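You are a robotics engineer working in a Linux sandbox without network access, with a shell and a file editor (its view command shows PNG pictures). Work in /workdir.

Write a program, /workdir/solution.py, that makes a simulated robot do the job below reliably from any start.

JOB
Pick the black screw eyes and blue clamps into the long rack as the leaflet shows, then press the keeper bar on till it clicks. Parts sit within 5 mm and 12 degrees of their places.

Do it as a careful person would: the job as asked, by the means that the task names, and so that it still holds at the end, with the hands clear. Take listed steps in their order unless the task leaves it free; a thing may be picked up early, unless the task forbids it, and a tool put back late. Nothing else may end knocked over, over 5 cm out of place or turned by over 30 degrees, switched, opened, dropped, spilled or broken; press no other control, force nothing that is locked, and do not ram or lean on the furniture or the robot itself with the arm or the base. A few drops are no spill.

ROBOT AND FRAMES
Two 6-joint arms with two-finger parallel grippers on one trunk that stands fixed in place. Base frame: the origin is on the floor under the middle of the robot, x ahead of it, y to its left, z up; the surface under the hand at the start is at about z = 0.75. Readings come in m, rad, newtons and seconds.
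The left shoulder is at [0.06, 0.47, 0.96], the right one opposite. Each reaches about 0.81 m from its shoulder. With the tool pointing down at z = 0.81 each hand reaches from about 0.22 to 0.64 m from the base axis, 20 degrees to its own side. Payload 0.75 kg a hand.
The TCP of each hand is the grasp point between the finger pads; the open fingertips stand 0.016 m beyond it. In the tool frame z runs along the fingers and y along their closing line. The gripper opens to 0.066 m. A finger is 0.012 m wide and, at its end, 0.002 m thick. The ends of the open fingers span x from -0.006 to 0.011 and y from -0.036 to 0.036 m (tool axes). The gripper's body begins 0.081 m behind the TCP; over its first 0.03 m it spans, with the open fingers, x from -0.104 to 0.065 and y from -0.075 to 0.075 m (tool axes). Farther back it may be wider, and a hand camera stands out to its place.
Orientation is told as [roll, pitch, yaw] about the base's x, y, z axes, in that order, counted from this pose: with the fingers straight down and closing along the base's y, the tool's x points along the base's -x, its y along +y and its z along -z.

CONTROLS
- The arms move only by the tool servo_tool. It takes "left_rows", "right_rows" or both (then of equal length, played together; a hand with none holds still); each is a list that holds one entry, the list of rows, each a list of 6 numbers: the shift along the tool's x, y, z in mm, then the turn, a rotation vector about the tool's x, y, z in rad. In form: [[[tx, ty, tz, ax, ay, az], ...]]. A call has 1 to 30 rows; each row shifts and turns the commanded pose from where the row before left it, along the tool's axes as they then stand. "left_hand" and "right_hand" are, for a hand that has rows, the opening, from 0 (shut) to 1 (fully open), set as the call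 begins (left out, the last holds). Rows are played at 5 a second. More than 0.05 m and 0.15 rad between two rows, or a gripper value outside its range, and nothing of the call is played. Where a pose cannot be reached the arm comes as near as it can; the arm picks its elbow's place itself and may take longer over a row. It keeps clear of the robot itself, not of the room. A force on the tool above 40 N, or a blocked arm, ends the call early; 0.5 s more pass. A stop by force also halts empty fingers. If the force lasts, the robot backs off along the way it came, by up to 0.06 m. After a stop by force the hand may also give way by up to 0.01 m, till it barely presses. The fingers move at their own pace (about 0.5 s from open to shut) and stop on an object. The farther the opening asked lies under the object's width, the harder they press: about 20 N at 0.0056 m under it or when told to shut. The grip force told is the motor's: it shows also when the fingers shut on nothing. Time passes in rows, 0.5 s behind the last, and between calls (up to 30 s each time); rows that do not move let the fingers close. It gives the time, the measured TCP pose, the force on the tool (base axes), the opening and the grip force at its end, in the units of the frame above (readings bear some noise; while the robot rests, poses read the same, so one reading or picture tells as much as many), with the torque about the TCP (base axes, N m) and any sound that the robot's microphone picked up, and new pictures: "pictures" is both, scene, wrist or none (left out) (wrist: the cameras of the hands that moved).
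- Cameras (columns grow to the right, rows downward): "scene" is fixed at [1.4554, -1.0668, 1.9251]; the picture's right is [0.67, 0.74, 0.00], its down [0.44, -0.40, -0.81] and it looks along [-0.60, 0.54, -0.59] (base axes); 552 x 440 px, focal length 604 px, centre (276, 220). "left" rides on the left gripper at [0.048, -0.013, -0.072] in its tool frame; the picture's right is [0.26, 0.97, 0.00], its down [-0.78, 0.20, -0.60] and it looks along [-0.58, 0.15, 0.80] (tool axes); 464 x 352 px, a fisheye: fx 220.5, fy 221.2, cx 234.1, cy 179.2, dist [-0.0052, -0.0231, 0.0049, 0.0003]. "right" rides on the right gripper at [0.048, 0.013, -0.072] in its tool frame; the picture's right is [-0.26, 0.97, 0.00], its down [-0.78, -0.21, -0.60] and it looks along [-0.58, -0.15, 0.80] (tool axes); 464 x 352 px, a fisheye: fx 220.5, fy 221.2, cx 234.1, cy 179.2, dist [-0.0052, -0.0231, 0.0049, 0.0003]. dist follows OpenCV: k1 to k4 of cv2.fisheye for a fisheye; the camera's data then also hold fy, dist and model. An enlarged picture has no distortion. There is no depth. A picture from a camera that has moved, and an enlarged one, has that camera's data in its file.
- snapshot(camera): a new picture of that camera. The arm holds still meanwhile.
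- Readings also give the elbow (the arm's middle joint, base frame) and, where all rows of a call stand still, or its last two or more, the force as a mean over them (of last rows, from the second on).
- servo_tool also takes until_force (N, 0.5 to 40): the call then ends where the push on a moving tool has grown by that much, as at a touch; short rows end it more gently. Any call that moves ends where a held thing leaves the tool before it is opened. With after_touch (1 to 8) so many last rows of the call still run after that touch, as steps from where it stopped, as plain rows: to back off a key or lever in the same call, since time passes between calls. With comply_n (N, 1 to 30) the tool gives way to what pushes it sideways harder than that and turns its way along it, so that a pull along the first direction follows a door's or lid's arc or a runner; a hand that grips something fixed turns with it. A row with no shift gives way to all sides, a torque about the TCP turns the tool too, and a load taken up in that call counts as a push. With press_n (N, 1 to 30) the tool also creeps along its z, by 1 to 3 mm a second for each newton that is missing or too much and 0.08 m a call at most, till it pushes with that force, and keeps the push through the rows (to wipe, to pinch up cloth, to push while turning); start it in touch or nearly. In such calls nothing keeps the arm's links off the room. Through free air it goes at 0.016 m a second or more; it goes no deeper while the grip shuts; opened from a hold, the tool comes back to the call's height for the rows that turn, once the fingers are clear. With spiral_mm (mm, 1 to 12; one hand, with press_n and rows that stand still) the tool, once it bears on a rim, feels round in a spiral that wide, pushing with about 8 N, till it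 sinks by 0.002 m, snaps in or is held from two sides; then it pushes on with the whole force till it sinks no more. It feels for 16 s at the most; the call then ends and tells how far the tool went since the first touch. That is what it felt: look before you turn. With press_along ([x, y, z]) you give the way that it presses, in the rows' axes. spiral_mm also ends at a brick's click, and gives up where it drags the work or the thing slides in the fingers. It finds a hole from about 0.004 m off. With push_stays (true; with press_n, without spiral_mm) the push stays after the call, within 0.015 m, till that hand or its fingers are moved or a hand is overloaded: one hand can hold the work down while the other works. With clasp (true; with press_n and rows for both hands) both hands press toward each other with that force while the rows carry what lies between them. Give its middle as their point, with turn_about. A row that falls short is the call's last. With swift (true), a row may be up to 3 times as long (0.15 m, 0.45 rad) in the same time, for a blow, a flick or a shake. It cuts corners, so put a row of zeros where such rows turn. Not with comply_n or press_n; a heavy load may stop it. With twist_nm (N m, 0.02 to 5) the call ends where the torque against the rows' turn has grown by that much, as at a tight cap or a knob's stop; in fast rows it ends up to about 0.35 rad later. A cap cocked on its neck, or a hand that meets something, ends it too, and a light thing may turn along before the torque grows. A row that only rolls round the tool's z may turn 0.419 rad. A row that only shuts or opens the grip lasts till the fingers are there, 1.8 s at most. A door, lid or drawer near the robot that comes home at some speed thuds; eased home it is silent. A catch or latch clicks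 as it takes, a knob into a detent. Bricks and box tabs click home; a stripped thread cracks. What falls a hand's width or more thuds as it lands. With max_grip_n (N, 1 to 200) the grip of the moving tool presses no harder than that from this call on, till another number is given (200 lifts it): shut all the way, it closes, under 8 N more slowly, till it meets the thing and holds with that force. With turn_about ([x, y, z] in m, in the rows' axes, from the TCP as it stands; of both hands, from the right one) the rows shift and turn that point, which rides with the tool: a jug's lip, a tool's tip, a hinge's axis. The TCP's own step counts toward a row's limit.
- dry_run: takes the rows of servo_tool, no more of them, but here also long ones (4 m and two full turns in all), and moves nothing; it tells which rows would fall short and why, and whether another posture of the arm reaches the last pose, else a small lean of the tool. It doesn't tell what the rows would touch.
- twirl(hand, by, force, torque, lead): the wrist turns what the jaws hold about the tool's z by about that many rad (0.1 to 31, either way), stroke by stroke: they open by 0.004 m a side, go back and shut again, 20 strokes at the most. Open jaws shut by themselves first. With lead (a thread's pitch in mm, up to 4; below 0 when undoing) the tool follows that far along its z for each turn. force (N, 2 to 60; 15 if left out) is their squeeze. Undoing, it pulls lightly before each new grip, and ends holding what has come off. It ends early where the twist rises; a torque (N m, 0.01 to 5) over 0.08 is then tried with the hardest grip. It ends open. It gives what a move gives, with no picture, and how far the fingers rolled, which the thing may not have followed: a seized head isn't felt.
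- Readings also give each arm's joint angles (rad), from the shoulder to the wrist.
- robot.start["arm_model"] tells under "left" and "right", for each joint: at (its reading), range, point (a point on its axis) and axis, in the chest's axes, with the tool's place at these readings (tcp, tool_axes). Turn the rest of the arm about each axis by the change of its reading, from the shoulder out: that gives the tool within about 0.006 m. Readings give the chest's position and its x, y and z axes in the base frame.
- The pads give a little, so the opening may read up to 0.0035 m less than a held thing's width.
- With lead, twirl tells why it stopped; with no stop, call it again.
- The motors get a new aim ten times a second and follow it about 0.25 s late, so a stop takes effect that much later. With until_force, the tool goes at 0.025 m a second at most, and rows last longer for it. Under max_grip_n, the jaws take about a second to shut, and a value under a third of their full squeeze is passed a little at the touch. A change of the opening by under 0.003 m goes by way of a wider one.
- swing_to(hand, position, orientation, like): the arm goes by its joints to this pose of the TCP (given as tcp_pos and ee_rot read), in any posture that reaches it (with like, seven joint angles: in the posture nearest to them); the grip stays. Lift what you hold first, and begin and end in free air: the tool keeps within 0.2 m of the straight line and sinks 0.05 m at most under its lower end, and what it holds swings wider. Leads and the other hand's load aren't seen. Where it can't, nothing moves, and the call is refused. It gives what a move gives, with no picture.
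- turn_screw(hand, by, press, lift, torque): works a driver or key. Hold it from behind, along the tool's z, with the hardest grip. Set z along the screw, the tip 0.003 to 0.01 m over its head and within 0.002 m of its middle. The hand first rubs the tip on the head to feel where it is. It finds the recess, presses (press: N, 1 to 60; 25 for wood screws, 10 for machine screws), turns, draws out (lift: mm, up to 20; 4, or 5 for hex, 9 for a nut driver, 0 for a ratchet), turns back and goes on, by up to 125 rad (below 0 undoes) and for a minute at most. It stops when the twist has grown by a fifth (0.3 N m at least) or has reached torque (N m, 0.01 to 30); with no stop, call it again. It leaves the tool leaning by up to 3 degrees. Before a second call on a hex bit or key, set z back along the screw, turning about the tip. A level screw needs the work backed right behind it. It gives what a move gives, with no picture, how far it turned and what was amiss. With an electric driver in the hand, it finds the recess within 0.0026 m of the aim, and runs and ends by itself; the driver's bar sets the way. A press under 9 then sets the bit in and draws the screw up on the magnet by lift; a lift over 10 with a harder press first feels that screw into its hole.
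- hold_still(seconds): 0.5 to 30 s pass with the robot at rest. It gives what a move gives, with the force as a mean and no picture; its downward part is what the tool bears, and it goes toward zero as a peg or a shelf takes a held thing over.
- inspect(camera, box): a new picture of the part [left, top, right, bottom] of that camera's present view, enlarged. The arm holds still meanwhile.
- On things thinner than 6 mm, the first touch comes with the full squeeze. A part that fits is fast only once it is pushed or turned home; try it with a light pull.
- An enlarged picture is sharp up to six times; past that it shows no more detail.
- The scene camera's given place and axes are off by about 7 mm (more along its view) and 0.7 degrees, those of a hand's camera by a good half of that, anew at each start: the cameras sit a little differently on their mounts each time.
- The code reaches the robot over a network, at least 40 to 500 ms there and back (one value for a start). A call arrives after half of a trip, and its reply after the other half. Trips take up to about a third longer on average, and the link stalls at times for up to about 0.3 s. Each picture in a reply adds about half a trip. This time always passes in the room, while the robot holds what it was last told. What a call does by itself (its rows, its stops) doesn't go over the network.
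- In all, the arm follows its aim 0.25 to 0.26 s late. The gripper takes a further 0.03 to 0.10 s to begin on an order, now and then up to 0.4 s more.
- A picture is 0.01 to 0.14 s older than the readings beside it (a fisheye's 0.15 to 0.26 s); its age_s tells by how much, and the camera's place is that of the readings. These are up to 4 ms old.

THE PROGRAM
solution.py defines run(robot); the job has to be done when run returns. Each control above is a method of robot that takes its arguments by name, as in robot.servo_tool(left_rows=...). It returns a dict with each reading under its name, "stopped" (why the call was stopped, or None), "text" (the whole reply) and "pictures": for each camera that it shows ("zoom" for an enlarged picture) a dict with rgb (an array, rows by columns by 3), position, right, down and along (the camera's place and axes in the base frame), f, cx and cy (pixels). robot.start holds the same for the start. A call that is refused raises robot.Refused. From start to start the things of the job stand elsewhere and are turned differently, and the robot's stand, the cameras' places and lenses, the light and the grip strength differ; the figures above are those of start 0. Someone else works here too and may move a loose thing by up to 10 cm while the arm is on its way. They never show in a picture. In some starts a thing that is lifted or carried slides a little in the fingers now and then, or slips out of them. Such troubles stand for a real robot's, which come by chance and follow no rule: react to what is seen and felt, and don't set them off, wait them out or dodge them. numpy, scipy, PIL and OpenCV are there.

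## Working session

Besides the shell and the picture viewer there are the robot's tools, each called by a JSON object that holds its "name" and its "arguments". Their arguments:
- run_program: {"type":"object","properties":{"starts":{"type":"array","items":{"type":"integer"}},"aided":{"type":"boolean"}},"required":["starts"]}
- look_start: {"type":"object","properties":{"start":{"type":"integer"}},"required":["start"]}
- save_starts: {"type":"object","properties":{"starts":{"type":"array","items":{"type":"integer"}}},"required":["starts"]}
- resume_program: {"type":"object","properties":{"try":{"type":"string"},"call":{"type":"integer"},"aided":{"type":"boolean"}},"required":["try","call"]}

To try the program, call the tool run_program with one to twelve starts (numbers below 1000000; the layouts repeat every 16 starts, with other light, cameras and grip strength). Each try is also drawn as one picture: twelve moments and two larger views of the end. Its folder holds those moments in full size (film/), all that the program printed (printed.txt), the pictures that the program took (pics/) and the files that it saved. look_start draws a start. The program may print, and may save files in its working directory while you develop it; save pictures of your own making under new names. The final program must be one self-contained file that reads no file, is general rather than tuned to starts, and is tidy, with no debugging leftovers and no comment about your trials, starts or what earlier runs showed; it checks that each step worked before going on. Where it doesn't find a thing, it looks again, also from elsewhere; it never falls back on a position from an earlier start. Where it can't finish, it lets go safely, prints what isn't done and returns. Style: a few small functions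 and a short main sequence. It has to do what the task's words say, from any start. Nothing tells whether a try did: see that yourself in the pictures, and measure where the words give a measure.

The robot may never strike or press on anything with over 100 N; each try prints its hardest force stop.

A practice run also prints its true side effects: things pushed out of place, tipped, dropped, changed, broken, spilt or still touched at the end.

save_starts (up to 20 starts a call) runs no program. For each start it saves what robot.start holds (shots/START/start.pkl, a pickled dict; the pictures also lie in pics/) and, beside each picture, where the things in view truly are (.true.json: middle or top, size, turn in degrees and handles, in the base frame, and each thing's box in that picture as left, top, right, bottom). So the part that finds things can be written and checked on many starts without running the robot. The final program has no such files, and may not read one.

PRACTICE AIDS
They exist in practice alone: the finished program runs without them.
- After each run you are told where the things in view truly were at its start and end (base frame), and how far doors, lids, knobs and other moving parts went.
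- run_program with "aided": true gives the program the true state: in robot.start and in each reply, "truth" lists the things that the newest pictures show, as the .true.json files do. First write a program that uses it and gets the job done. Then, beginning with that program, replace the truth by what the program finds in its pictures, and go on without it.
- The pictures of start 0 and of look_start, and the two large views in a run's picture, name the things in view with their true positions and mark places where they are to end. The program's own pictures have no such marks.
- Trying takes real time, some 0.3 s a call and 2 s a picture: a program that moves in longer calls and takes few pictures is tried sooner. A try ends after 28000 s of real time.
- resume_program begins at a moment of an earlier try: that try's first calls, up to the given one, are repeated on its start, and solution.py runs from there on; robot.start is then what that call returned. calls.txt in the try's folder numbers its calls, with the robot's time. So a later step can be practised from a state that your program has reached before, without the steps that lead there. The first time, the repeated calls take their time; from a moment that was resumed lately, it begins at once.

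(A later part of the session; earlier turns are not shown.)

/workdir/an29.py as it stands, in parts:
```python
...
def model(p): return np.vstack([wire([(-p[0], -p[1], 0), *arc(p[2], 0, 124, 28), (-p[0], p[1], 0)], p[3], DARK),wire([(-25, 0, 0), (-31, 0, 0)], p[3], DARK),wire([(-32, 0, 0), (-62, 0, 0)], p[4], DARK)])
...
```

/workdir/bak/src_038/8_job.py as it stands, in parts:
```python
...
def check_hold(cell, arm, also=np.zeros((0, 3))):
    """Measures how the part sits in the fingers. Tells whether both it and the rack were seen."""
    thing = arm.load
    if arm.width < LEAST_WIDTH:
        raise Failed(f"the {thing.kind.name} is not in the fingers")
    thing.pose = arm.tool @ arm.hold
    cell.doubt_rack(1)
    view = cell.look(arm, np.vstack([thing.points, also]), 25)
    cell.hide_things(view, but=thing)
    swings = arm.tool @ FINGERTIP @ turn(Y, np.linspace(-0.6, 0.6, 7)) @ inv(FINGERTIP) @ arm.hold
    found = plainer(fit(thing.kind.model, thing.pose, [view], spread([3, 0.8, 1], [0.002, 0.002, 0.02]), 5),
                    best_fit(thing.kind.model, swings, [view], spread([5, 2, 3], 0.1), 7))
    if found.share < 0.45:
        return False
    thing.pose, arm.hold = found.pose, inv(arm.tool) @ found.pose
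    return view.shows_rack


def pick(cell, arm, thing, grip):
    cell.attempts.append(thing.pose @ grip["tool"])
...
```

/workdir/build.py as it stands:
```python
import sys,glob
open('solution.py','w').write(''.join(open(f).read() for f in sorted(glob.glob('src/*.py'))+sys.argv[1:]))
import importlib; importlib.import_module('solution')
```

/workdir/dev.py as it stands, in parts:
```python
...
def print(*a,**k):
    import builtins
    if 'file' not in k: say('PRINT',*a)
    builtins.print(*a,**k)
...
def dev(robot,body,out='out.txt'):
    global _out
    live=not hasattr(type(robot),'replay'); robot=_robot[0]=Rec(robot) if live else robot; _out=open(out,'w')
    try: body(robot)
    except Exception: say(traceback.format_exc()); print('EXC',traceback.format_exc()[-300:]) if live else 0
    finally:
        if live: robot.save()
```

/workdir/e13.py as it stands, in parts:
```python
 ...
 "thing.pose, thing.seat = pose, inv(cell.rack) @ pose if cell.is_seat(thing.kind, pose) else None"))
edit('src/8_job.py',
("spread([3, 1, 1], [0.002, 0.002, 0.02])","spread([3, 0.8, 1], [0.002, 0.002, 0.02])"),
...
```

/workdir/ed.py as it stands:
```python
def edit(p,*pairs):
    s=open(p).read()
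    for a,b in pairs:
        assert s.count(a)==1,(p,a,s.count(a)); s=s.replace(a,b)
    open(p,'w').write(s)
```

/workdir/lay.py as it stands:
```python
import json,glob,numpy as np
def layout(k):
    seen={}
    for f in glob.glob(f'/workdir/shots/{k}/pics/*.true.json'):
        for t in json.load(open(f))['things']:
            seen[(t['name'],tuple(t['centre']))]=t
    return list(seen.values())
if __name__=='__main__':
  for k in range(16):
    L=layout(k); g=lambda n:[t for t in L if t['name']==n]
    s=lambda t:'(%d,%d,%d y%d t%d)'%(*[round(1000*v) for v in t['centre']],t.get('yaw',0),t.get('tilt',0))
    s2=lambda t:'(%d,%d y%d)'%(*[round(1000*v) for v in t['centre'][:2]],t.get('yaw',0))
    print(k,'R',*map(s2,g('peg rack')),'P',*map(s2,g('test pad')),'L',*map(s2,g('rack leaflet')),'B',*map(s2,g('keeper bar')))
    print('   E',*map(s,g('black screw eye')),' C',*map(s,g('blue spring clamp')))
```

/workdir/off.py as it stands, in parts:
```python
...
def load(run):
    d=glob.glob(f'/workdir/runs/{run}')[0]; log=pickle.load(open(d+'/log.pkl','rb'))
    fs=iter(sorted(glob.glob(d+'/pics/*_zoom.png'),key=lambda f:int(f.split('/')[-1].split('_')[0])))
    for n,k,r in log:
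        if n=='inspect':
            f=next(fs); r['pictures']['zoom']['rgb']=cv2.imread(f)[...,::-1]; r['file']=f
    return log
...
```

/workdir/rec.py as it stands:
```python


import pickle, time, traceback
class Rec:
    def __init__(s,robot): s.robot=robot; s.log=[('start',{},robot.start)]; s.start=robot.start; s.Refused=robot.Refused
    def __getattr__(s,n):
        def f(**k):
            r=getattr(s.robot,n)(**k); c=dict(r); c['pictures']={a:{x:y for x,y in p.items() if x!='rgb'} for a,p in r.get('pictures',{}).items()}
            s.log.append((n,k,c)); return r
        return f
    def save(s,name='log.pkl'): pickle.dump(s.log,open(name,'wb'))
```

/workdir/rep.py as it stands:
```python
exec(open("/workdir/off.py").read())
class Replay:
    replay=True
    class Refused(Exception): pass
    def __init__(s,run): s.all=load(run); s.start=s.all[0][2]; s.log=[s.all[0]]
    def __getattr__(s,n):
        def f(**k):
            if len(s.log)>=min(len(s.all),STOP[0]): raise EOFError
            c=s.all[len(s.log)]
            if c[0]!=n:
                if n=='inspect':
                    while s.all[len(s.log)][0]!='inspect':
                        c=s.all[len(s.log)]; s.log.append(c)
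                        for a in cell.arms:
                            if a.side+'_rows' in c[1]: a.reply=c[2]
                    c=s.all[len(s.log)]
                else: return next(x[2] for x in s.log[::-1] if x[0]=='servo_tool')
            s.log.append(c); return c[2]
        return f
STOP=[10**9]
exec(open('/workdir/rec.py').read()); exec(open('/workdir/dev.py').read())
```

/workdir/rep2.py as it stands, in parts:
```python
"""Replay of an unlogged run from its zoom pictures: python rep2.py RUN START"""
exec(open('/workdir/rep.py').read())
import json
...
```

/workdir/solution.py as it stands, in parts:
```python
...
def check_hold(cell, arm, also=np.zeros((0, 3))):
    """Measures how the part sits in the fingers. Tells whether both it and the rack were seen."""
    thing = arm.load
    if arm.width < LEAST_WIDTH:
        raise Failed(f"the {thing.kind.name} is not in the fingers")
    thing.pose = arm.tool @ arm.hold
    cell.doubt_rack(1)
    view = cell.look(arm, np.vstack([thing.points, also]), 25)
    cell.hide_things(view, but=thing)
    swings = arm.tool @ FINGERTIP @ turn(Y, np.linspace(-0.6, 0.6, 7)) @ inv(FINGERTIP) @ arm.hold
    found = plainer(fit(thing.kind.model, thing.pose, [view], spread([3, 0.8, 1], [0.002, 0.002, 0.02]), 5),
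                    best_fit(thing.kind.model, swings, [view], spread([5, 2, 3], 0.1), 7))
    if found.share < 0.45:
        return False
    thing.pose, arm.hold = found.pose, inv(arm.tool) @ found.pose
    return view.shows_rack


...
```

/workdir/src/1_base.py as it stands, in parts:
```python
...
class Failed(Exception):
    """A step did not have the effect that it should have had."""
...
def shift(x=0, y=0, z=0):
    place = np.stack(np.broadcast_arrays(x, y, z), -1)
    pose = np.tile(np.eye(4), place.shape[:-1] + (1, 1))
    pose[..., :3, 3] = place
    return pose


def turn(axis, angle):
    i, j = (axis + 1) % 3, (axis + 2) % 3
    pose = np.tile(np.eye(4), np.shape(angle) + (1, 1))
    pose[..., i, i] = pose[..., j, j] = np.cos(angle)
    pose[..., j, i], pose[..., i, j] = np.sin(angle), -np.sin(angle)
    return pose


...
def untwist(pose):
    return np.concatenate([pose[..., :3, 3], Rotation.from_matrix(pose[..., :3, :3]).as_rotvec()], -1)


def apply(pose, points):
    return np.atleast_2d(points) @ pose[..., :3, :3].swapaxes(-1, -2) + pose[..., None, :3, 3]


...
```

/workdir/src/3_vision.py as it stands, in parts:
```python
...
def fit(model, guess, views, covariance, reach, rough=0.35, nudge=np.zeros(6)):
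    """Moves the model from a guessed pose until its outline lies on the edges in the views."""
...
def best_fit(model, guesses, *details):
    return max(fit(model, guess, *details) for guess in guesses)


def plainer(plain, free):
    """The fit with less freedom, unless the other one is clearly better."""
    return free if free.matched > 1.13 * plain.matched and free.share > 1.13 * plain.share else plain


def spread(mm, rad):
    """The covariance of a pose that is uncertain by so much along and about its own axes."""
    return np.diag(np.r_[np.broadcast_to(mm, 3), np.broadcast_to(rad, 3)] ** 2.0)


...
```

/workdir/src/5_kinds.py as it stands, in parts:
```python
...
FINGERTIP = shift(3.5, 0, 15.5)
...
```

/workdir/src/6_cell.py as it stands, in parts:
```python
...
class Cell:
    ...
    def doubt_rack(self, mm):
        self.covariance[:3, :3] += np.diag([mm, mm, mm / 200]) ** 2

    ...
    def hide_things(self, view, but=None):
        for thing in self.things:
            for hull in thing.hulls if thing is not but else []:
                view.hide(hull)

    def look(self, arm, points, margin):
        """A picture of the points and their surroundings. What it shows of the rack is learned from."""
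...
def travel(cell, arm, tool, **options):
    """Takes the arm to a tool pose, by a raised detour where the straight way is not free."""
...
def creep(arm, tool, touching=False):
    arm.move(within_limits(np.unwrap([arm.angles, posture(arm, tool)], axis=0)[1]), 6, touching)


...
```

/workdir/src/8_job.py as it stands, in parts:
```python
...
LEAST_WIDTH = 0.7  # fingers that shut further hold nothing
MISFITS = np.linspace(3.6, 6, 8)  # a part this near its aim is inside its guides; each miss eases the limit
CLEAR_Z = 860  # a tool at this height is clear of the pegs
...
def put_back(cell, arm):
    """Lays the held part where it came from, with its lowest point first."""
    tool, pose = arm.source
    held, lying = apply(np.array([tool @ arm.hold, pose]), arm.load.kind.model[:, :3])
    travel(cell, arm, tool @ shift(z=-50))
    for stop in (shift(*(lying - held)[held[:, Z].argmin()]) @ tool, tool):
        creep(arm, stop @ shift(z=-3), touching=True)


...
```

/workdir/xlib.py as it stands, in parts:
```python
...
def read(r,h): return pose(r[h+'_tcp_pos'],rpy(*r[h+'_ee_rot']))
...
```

```bash
cd /workdir && cat off.py | head -20; cat > an68.py <<'E'
exec(open('/workdir/rep.py').read())
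REC=[]
def check_hold(cell, arm, also=np.zeros((0, 3))):
    thing = arm.load
    if arm.width < LEAST_WIDTH: raise Failed("not in the fingers")
    thing.pose = arm.tool @ arm.hold
    cell.doubt_rack(1)
    view = cell.look(arm, np.vstack([thing.points, also]), 25)
    cell.hide_things(view, but=thing)
    swings = arm.tool @ FINGERTIP @ turn(Y, np.linspace(-1.4, 1.4, 15)) @ inv(FINGERTIP) @ arm.hold
    swung = [fit(thing.kind.model, pose, [view], spread([5, 2, 3], 0.1), 7) for pose in swings]
    steady = fit(thing.kind.model, thing.pose, [view], spread([3, 0.8, 1], [0.002, 0.002, 0.02]), 5)
    found = plainer(steady, max(swung[4:-4])); wide=plainer(steady,max(swung))
    ang=lambda f:norm(untwist(inv(thing.pose)@f.pose)[3:])
    REC.append((sys.argv[1],len(arm.robot.log)-1,thing.kind.name,len(also),found.matched,found.share,ang(found),wide.matched,wide.share,ang(wide),norm(apply(found.pose,thing.kind.model[:,:3])-apply(wide.pose,thing.kind.model[:,:3]),axis=1).max()))
    if found.share < 0.45: return False
    thing.pose, arm.hold = found.pose, inv(arm.tool) @ found.pose
    return view.shows_rack
try: dev(Replay(sys.argv[1]),_run,f'tmp/rp_{sys.argv[1]}.txt')
except BaseException as e: sys.stdout.write(repr(e))
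pickle.dump(REC,open(f'tmp/ch_{sys.argv[1]}.pkl','wb'))
E
ls -d runs/03[35]_* | cut -c6- | OMP_NUM_THREADS=1 timeout 570 xargs -P2 -n1 python an68.py > tmp/an68.txt 2>&1; ls tmp/ch_*.pkl | wc -l; sort tmp/an68.txt | cut -c1-100 | uniq -c | sort -rn | head
```

```text
import glob,pickle,sys,os
for f in sorted(glob.glob(os.environ.get('SRC','/workdir/src')+'/*.py')): exec(compile(open(f).read(),f,'exec'))
np.set_printoptions(suppress=True,linewidth=220,precision=2)
def load(run):
    d=glob.glob(f'/workdir/runs/{run}')[0]; log=pickle.load(open(d+'/log.pkl','rb'))
    fs=iter(sorted(glob.glob(d+'/pics/*_zoom.png'),key=lambda f:int(f.split('/')[-1].split('_')[0])))
    for n,k,r in log:
        if n=='inspect':
            f=next(fs); r['pictures']['zoom']['rgb']=cv2.imread(f)[...,::-1]; r['file']=f
    return log
def draw(view,items,sc=1.0,text=''):
    im=cv2.resize(np.clip(view.rgb[...,::-1]*(0.6+0.6*view.clear[...,None]),0,255).astype(np.uint8),None,fx=sc,fy=sc,interpolation=cv2.INTER_CUBIC)
    for model,T in items:
        P,N,kind=outline(model,T,view); e=find_edges(model,T,view,1.5)
        for u,g in zip(view.project(P) if len(P) else [],np.abs(e[:,6])<np.hypot(e[:,7],0.35)):
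            cv2.circle(im,tuple(np.round(((u+0.5)*sc-0.5)*16).astype(int).tolist()),12,(0,255,0) if g else (255,0,255),-1,cv2.LINE_AA,4)
    cv2.putText(im,str(text),(3,14),0,0.5,(255,255,255),1)
    return im
def sheet(ims,cols,out='/workdir/tmp/a.png'):
    ims=list(ims)+[ims[0]*0]*(-len(ims)%cols); cv2.imwrite(out,np.vstack([np.hstack(ims[i:i+cols]) for i in range(0,len(ims),cols)]))
18
     47 Setback: the rack was not found.
      7 The rack is filled and the keeper bar is on.
      3 Setback: the rack is not where it was.
      3 Setback: the fingers do not get past a blue clamp.
      3 Setback: the fingers do not get past a black screw eye.
      3 Not done: 1 x black screw eye, 3 x blue clamp, 1 x keeper bar.
      2 Not done: 1 x blue clamp, 1 x keeper bar.
      1 Setback: the right arm was stopped: stopped in row 4 (right hand): the force on the tool passed its 
      1 Setback: the right arm was stopped: stopped in row 10 (right hand): the held thing left the tool; th
      1 Setback: the fingers do not get past a keeper bar.
```

```bash
cd /workdir && cat > an69.py <<'E'
import glob,pickle,numpy as np
R=[r for f in sorted(glob.glob('tmp/ch_*.pkl')) for r in pickle.load(open(f,'rb'))]
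print(len(R),{f[7:-4]:len(pickle.load(open(f,'rb'))) for f in sorted(glob.glob('tmp/ch_*.pkl'))})
ok=[r for r in R if r[5]>=.45]
print('turn pct',np.percentile([r[6] for r in ok],[50,90,99,100]).round(2))
for r in R:
    if r[10]>1.0 or r[5]<.45 or r[6]>.3: print(*r[:4],np.round(r[4:],2))
E
python an69.py | cut -c1-700 | head -70
```

```text
426 {'033_start160': 20, '033_start161': 30, '033_start162': 8, '033_start163': 14, '033_start164': 32, '033_start165': 20, '033_start166': 20, '033_start167': 22, '033_start168': 8, '033_start169': 30, '033_start170': 26, '033_start172': 8, '035_start171': 30, '035_start173': 28, '035_start174': 32, '035_start175': 30, '035_start178': 37, '035_start183': 31}
turn pct [0.   0.03 0.05 0.25]
035_start183 358 keeper bar 0 [4.000e+00 4.000e-02 5.100e-01 6.000e+00 5.000e-01 1.240e+00 4.793e+01]
035_start183 359 keeper bar 0 [6.000e+00 1.200e-01 4.000e-02 2.000e+01 2.100e-01 1.040e+00 6.571e+01]
```

```bash
cd /workdir && python - <<'E'
import glob,pickle,numpy as np
R=[r for f in sorted(glob.glob('tmp/ch_*.pkl')) for r in pickle.load(open(f,'rb')) if r[5]>=.45]
for k in {r[2] for r in R}: print(k,np.percentile([r[4] for r in R if r[2]==k],[0,5,50]).round(),np.percentile([r[5] for r in R if r[2]==k],[0,5,50]).round(2))
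from ed import edit
edit('src/8_job.py',
('''    swung = [fit(thing.kind.model, pose, [view], spread([5, 2, 3], 0.1), 7) for pose in swings]
    steady = fit(thing.kind.model, thing.pose, [view], spread([3, 0.8, 1], [0.002, 0.002, 0.02]), 5)
    found = plainer(steady, max(swung[4:-4]))  # the hand can make up for the smaller swings only
    if found.share < 0.45:
        if max(swung).share > 0.65 and max(swung).matched > 1.5 * found.matched:
            arm.hold = inv(arm.tool) @ max(swung).pose
            raise Failed(f"the {thing.kind.name} has swung round in the fingers")
        return False
    thing.pose, arm.hold = found.pose, inv(arm.tool) @ found.pose
''','''    found = plainer(fit(thing.kind.model, thing.pose, [view], spread([3, 0.8, 1], [0.002, 0.002, 0.02]), 5),
                    best_fit(thing.kind.model, swings, [view], spread([5, 2, 3], 0.1), 7))
    if found.share < 0.45 or found.matched < thing.kind.proof[0] / 3:
        return False
    swing = norm(untwist(inv(thing.pose) @ found.pose)[3:])
    thing.pose, arm.hold = found.pose, inv(arm.tool) @ found.pose
    if swing > MOST_SWING:
        raise Failed(f"the {thing.kind.name} has swung round in the fingers")
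'''),
('MISFITS = np','MOST_SWING = 0.5  # so much of a part\'s turn in the fingers the hand can make up for\nMISFITS = np'),
('''    """Lays the held part where it came from, with its lowest point first."""
    tool, pose = arm.source
    held, lying = apply(np.array([tool @ arm.hold, pose]), arm.load.kind.model[:, :3])
    travel(cell, arm, tool @ shift(z=-50))
    for stop in (shift(*(lying - held)[held[:, Z].argmin()]) @ tool, tool):
        creep(arm, stop @ shift(z=-3), touching=True)
''','''    """Lowers the held part where it came from, until its lowest point is about to touch."""
    tool, pose = arm.source
    held, lying = apply(np.array([tool @ arm.hold, pose]), arm.load.kind.model[:, :3])[..., Z].min(1)
    hang = max(lying - held, 0)
    travel(cell, arm, shift(z=hang / 2) @ tool @ shift(z=-50))
    creep(arm, shift(z=hang) @ tool @ shift(z=-3), touching=True)
'''))
E
python build.py && (OMP_NUM_THREADS=1 timeout 280 python mock.py 5 swing > tmp/m3.txt 2>&1 &) ; OMP_NUM_THREADS=1 timeout 280 python mock.py 1 slip > tmp/m1.txt 2>&1; sleep 15; tail -n 15 tmp/m3.txt; echo ----; tail -n 15 tmp/m1.txt; python build.py tmp/reh.py && echo built
```

```text
blue clamp [23. 34. 39.] [0.59 0.85 0.97]
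keeper bar [38. 42. 74.] [0.69 0.72 0.94]
black screw eye [48. 68. 83.] [0.65 0.71 0.93]
(halt)
(swing) black screw eye
Setback: the black screw eye has swung round in the fingers.
(swing) blue clamp
Setback: the blue clamp has swung round in the fingers.
The rack is filled and the keeper bar is on.
5 calls 409 cpu 81
----
Setback: the left arm was stopped: left the tool.
Setback: the right arm was stopped: left the tool.
The rack is filled and the keeper bar is on.
1 calls 449 cpu 85
built
```

```bash
cd /workdir && sed -i 's|thing.kind.proof\[0\] / 3|thing.kind.proof[0] / 4|' src/8_job.py && python build.py tmp/reh.py && echo built
```

```text
built
```

{"name": "resume_program", "arguments": {"try": "039_start229", "call": 154}}

```text
start 229: the program ran to its end; ended at 274 s after 14 calls; force stops 1, the hardest at 40 N; side effects: none; picture: runs/045_start229/film.png
truly, at the start (base frame, m): peg rack middle [0.427, 0.17, 0.789], turned -88.0 degrees; black screw eye middle [0.31, 0.431, 0.764], turned 106.0 degrees; black screw eye middle [0.301, 0.307, 0.764], turned -67.0 degrees; black screw eye middle [0.282, 0.059, 0.764], turned -47.0 degrees; blue spring clamp middle [0.412, -0.031, 0.767], turned 22.0 degrees; blue spring clamp middle [0.292, -0.043, 0.767], turned 5.0 degrees; blue spring clamp middle [0.343, -0.098, 0.767], turned 150.0 degrees; keeper bar middle [0.465, 0.091, 0.775], turned -88.0 degrees; clamp lever middle [0.35, -0.083, 0.767], turned to -0.0 degrees (shut 0.0, open 27.0); clamp lever middle [0.294, -0.059, 0.767], turned to -0.0 degrees (shut 0.0, open 27.0); clamp lever middle [0.418, -0.045, 0.767], turned to -0.0 degrees (shut 0.0, open 27.0); test pad middle [0.379, 0.169, 0.755], turned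 -88.0 degrees; rack leaflet middle [0.373, -0.385, 0.883], turned -91.0 degrees; clamp tray middle [0.562, 0.41, 0.766], turned -90.0 degrees; screw eye middle [0.696, -0.067, 0.793], turned -75.0 degrees; spring clamp middle [0.697, 0.04, 0.796], turned 60.0 degrees
truly, at the end (base frame, m): peg rack middle [0.427, 0.17, 0.789], turned -88.0 degrees; black screw eye middle [0.279, 0.471, 0.759], turned 129.0 degrees; black screw eye middle [0.425, 0.259, 0.778], turned -179.0 degrees; black screw eye middle [0.426, 0.212, 0.778], turned -179.0 degrees; blue spring clamp middle [0.412, -0.031, 0.767], turned 22.0 degrees; blue spring clamp middle [0.292, -0.043, 0.767], turned 5.0 degrees; blue spring clamp middle [0.343, -0.098, 0.767], turned 150.0 degrees; keeper bar middle [0.465, 0.091, 0.775], turned -88.0 degrees; clamp tray middle [0.562, 0.41, 0.766], turned -90.0 degrees; eye tray middle [0.562, 0.565, 0.766], turned -90.0 degrees; test pad middle [0.379, 0.169, 0.755], turned -88.0 degrees; rack leaflet middle [0.373, -0.385, 0.883], turned -91.0 degrees
truly, parts that move: clamp lever turns from 0 (shut) to 27 (open) degrees: -0 at the start, -0 to -0 on the way, -0 at the end; clamp lever turns from 0 (shut) to 27 (open) degrees: -0 at the start, -0 to -0 on the way, -0 at the end; clamp lever turns from 0 (shut) to 27 (open) degrees: -0 at the start, -0 to -0 on the way, -0 at the end
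rack True
Failed: the black screw eye has swung round in the fingers
[0.4072, 0.2991, 0.8872] [-4.2, 4.0, -0.1] 0.0048 33.0 None None
[0.4061, 0.2978, 0.8986] [2.9, -0.7, -4.3] 0.0048 32.8 None None
[0.3401, 0.4213, 0.8648] [6.9, -2.1, -2.1] 0.0048 32.7 None None
[0.3108, 0.444, 0.8581] [6.9, -0.3, -2.6] 0.0048 32.5 None None
[0.3054, 0.4452, 0.8541] [-0.3, -1.9, 2.0] 0.0048 32.8 None None
[0.3045, 0.4444, 0.832] [1.3, -0.2, 2.9] 0.0048 32.7 None None
[0.3036, 0.4442, 0.8318] [-3.3, -0.3, 0.3] 0.0048 33.2 None None
[0.3043, 0.4443, 0.8318] [0.9, 0.1, 0.1] 0.011 0.1 None None
[0.3029, 0.4462, 0.8762] [-0.2, -0.3, -5.4] 0.011 0.1 None None
[0.3034, 0.4461, 0.8766] [-0.9, -0.7, -5.1] 0.011 0.0 None None
```

```bash
cd /workdir && python build.py && diff bak/solution_038.py solution.py; awk '{ if (length($0) > 120) print FILENAME": "FNR }' solution.py; OMP_NUM_THREADS=1 timeout 280 python mock.py 12 | tail -n 3
```

```text
343a344
> LEAST_SQUEEZE = 6  # newtons
356c357
<         self.source = None  # the pose of the tool as it picked that up
---
>         self.source = None  # the poses of the tool and of that part as it was picked up
372a374,377
>     @property
>     def squeezes(self):
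>         return self.reply[f"{self.side}_grasp_force"] > LEAST_SQUEEZE
> 
1044a1050
> MOST_SWING = 0.5  # so much of a part's turn in the fingers the hand can make up for
1052,1053c1058,1059
<     if arm.width < LEAST_WIDTH:
<         raise Failed(f"the {thing.kind.name} is not in the fingers")
---
>     if arm.width < LEAST_WIDTH or not arm.squeezes:
>         raise Failed(f"the fingers do not hold the {thing.kind.name}")
1058c1064
<     swings = arm.tool @ FINGERTIP @ turn(Y, np.linspace(-0.6, 0.6, 7)) @ inv(FINGERTIP) @ arm.hold
---
>     swings = arm.tool @ FINGERTIP @ turn(Y, np.linspace(-1.4, 1.4, 15)) @ inv(FINGERTIP) @ arm.hold
1061c1067
<     if found.share < 0.45:
---
>     if found.share < 0.45 or found.matched < thing.kind.proof[0] / 4:
1062a1069
>     swing = norm(untwist(inv(thing.pose) @ found.pose)[3:])
1063a1071,1072
>     if swing > MOST_SWING:
>         raise Failed(f"the {thing.kind.name} has swung round in the fingers")
1081,1082c1090,1094
<     arm.play(np.zeros((4, 6)), opening=0)
<     arm.load, arm.hold, arm.source = thing, inv(grip["shut"]), arm.tool
---
>     for _ in range(3):  # a stop by force halts the fingers before they grip
>         arm.play(np.zeros((4, 6)), opening=0)
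>         if arm.squeezes:
>             break
>     arm.load, arm.hold, arm.source = thing, inv(grip["shut"]), (arm.tool, thing.pose)
1174a1187,1195
> def put_back(cell, arm):
>     """Lowers the held part where it came from, until its lowest point is about to touch."""
>     tool, pose = arm.source
>     held, lying = apply(np.array([tool @ arm.hold, pose]), arm.load.kind.model[:, :3])[..., Z].min(1)
>     hang = max(lying - held, 0)
>     travel(cell, arm, shift(z=hang / 2) @ tool @ shift(z=-50))
>     creep(arm, shift(z=hang) @ tool @ shift(z=-3), touching=True)
> 
> 
1176c1197
<     """Raises the hands and puts what one still holds back where it came from."""
---
>     """Raises the hands and empties them."""
1180,1181c1201
<             travel(cell, arm, arm.source @ shift(z=-50))
<             creep(arm, arm.source @ shift(z=-3), touching=True)
---
>             put_back(cell, arm)
The rack is filled and the keeper bar is on.
12 calls 382 cpu 61
```

```bash
cd /workdir && mkdir -p bak/src_046 && cp src/*.py bak/src_046/ && cp solution.py bak/solution_046.py && tail -n 12 solution.py
```

```text
        cell.setbacks += 1


def run(robot):
    cell = Cell(robot)
    attempt(cell, take_stock)
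    for _ in range(40):
        if cell.missing(BAR) and cell.setbacks < 8:
            attempt(cell, *[free_hands, take_stock] * bool(cell.setbacks), advance)
    attempt(cell, free_hands, withdraw)
    missing = [f"{cell.missing(kind)} x {kind.name}" for kind in KINDS if cell.missing(kind)]
    print(f"Not done: {', '.join(missing)}." if missing else "The rack is filled and the keeper bar is on.")
```

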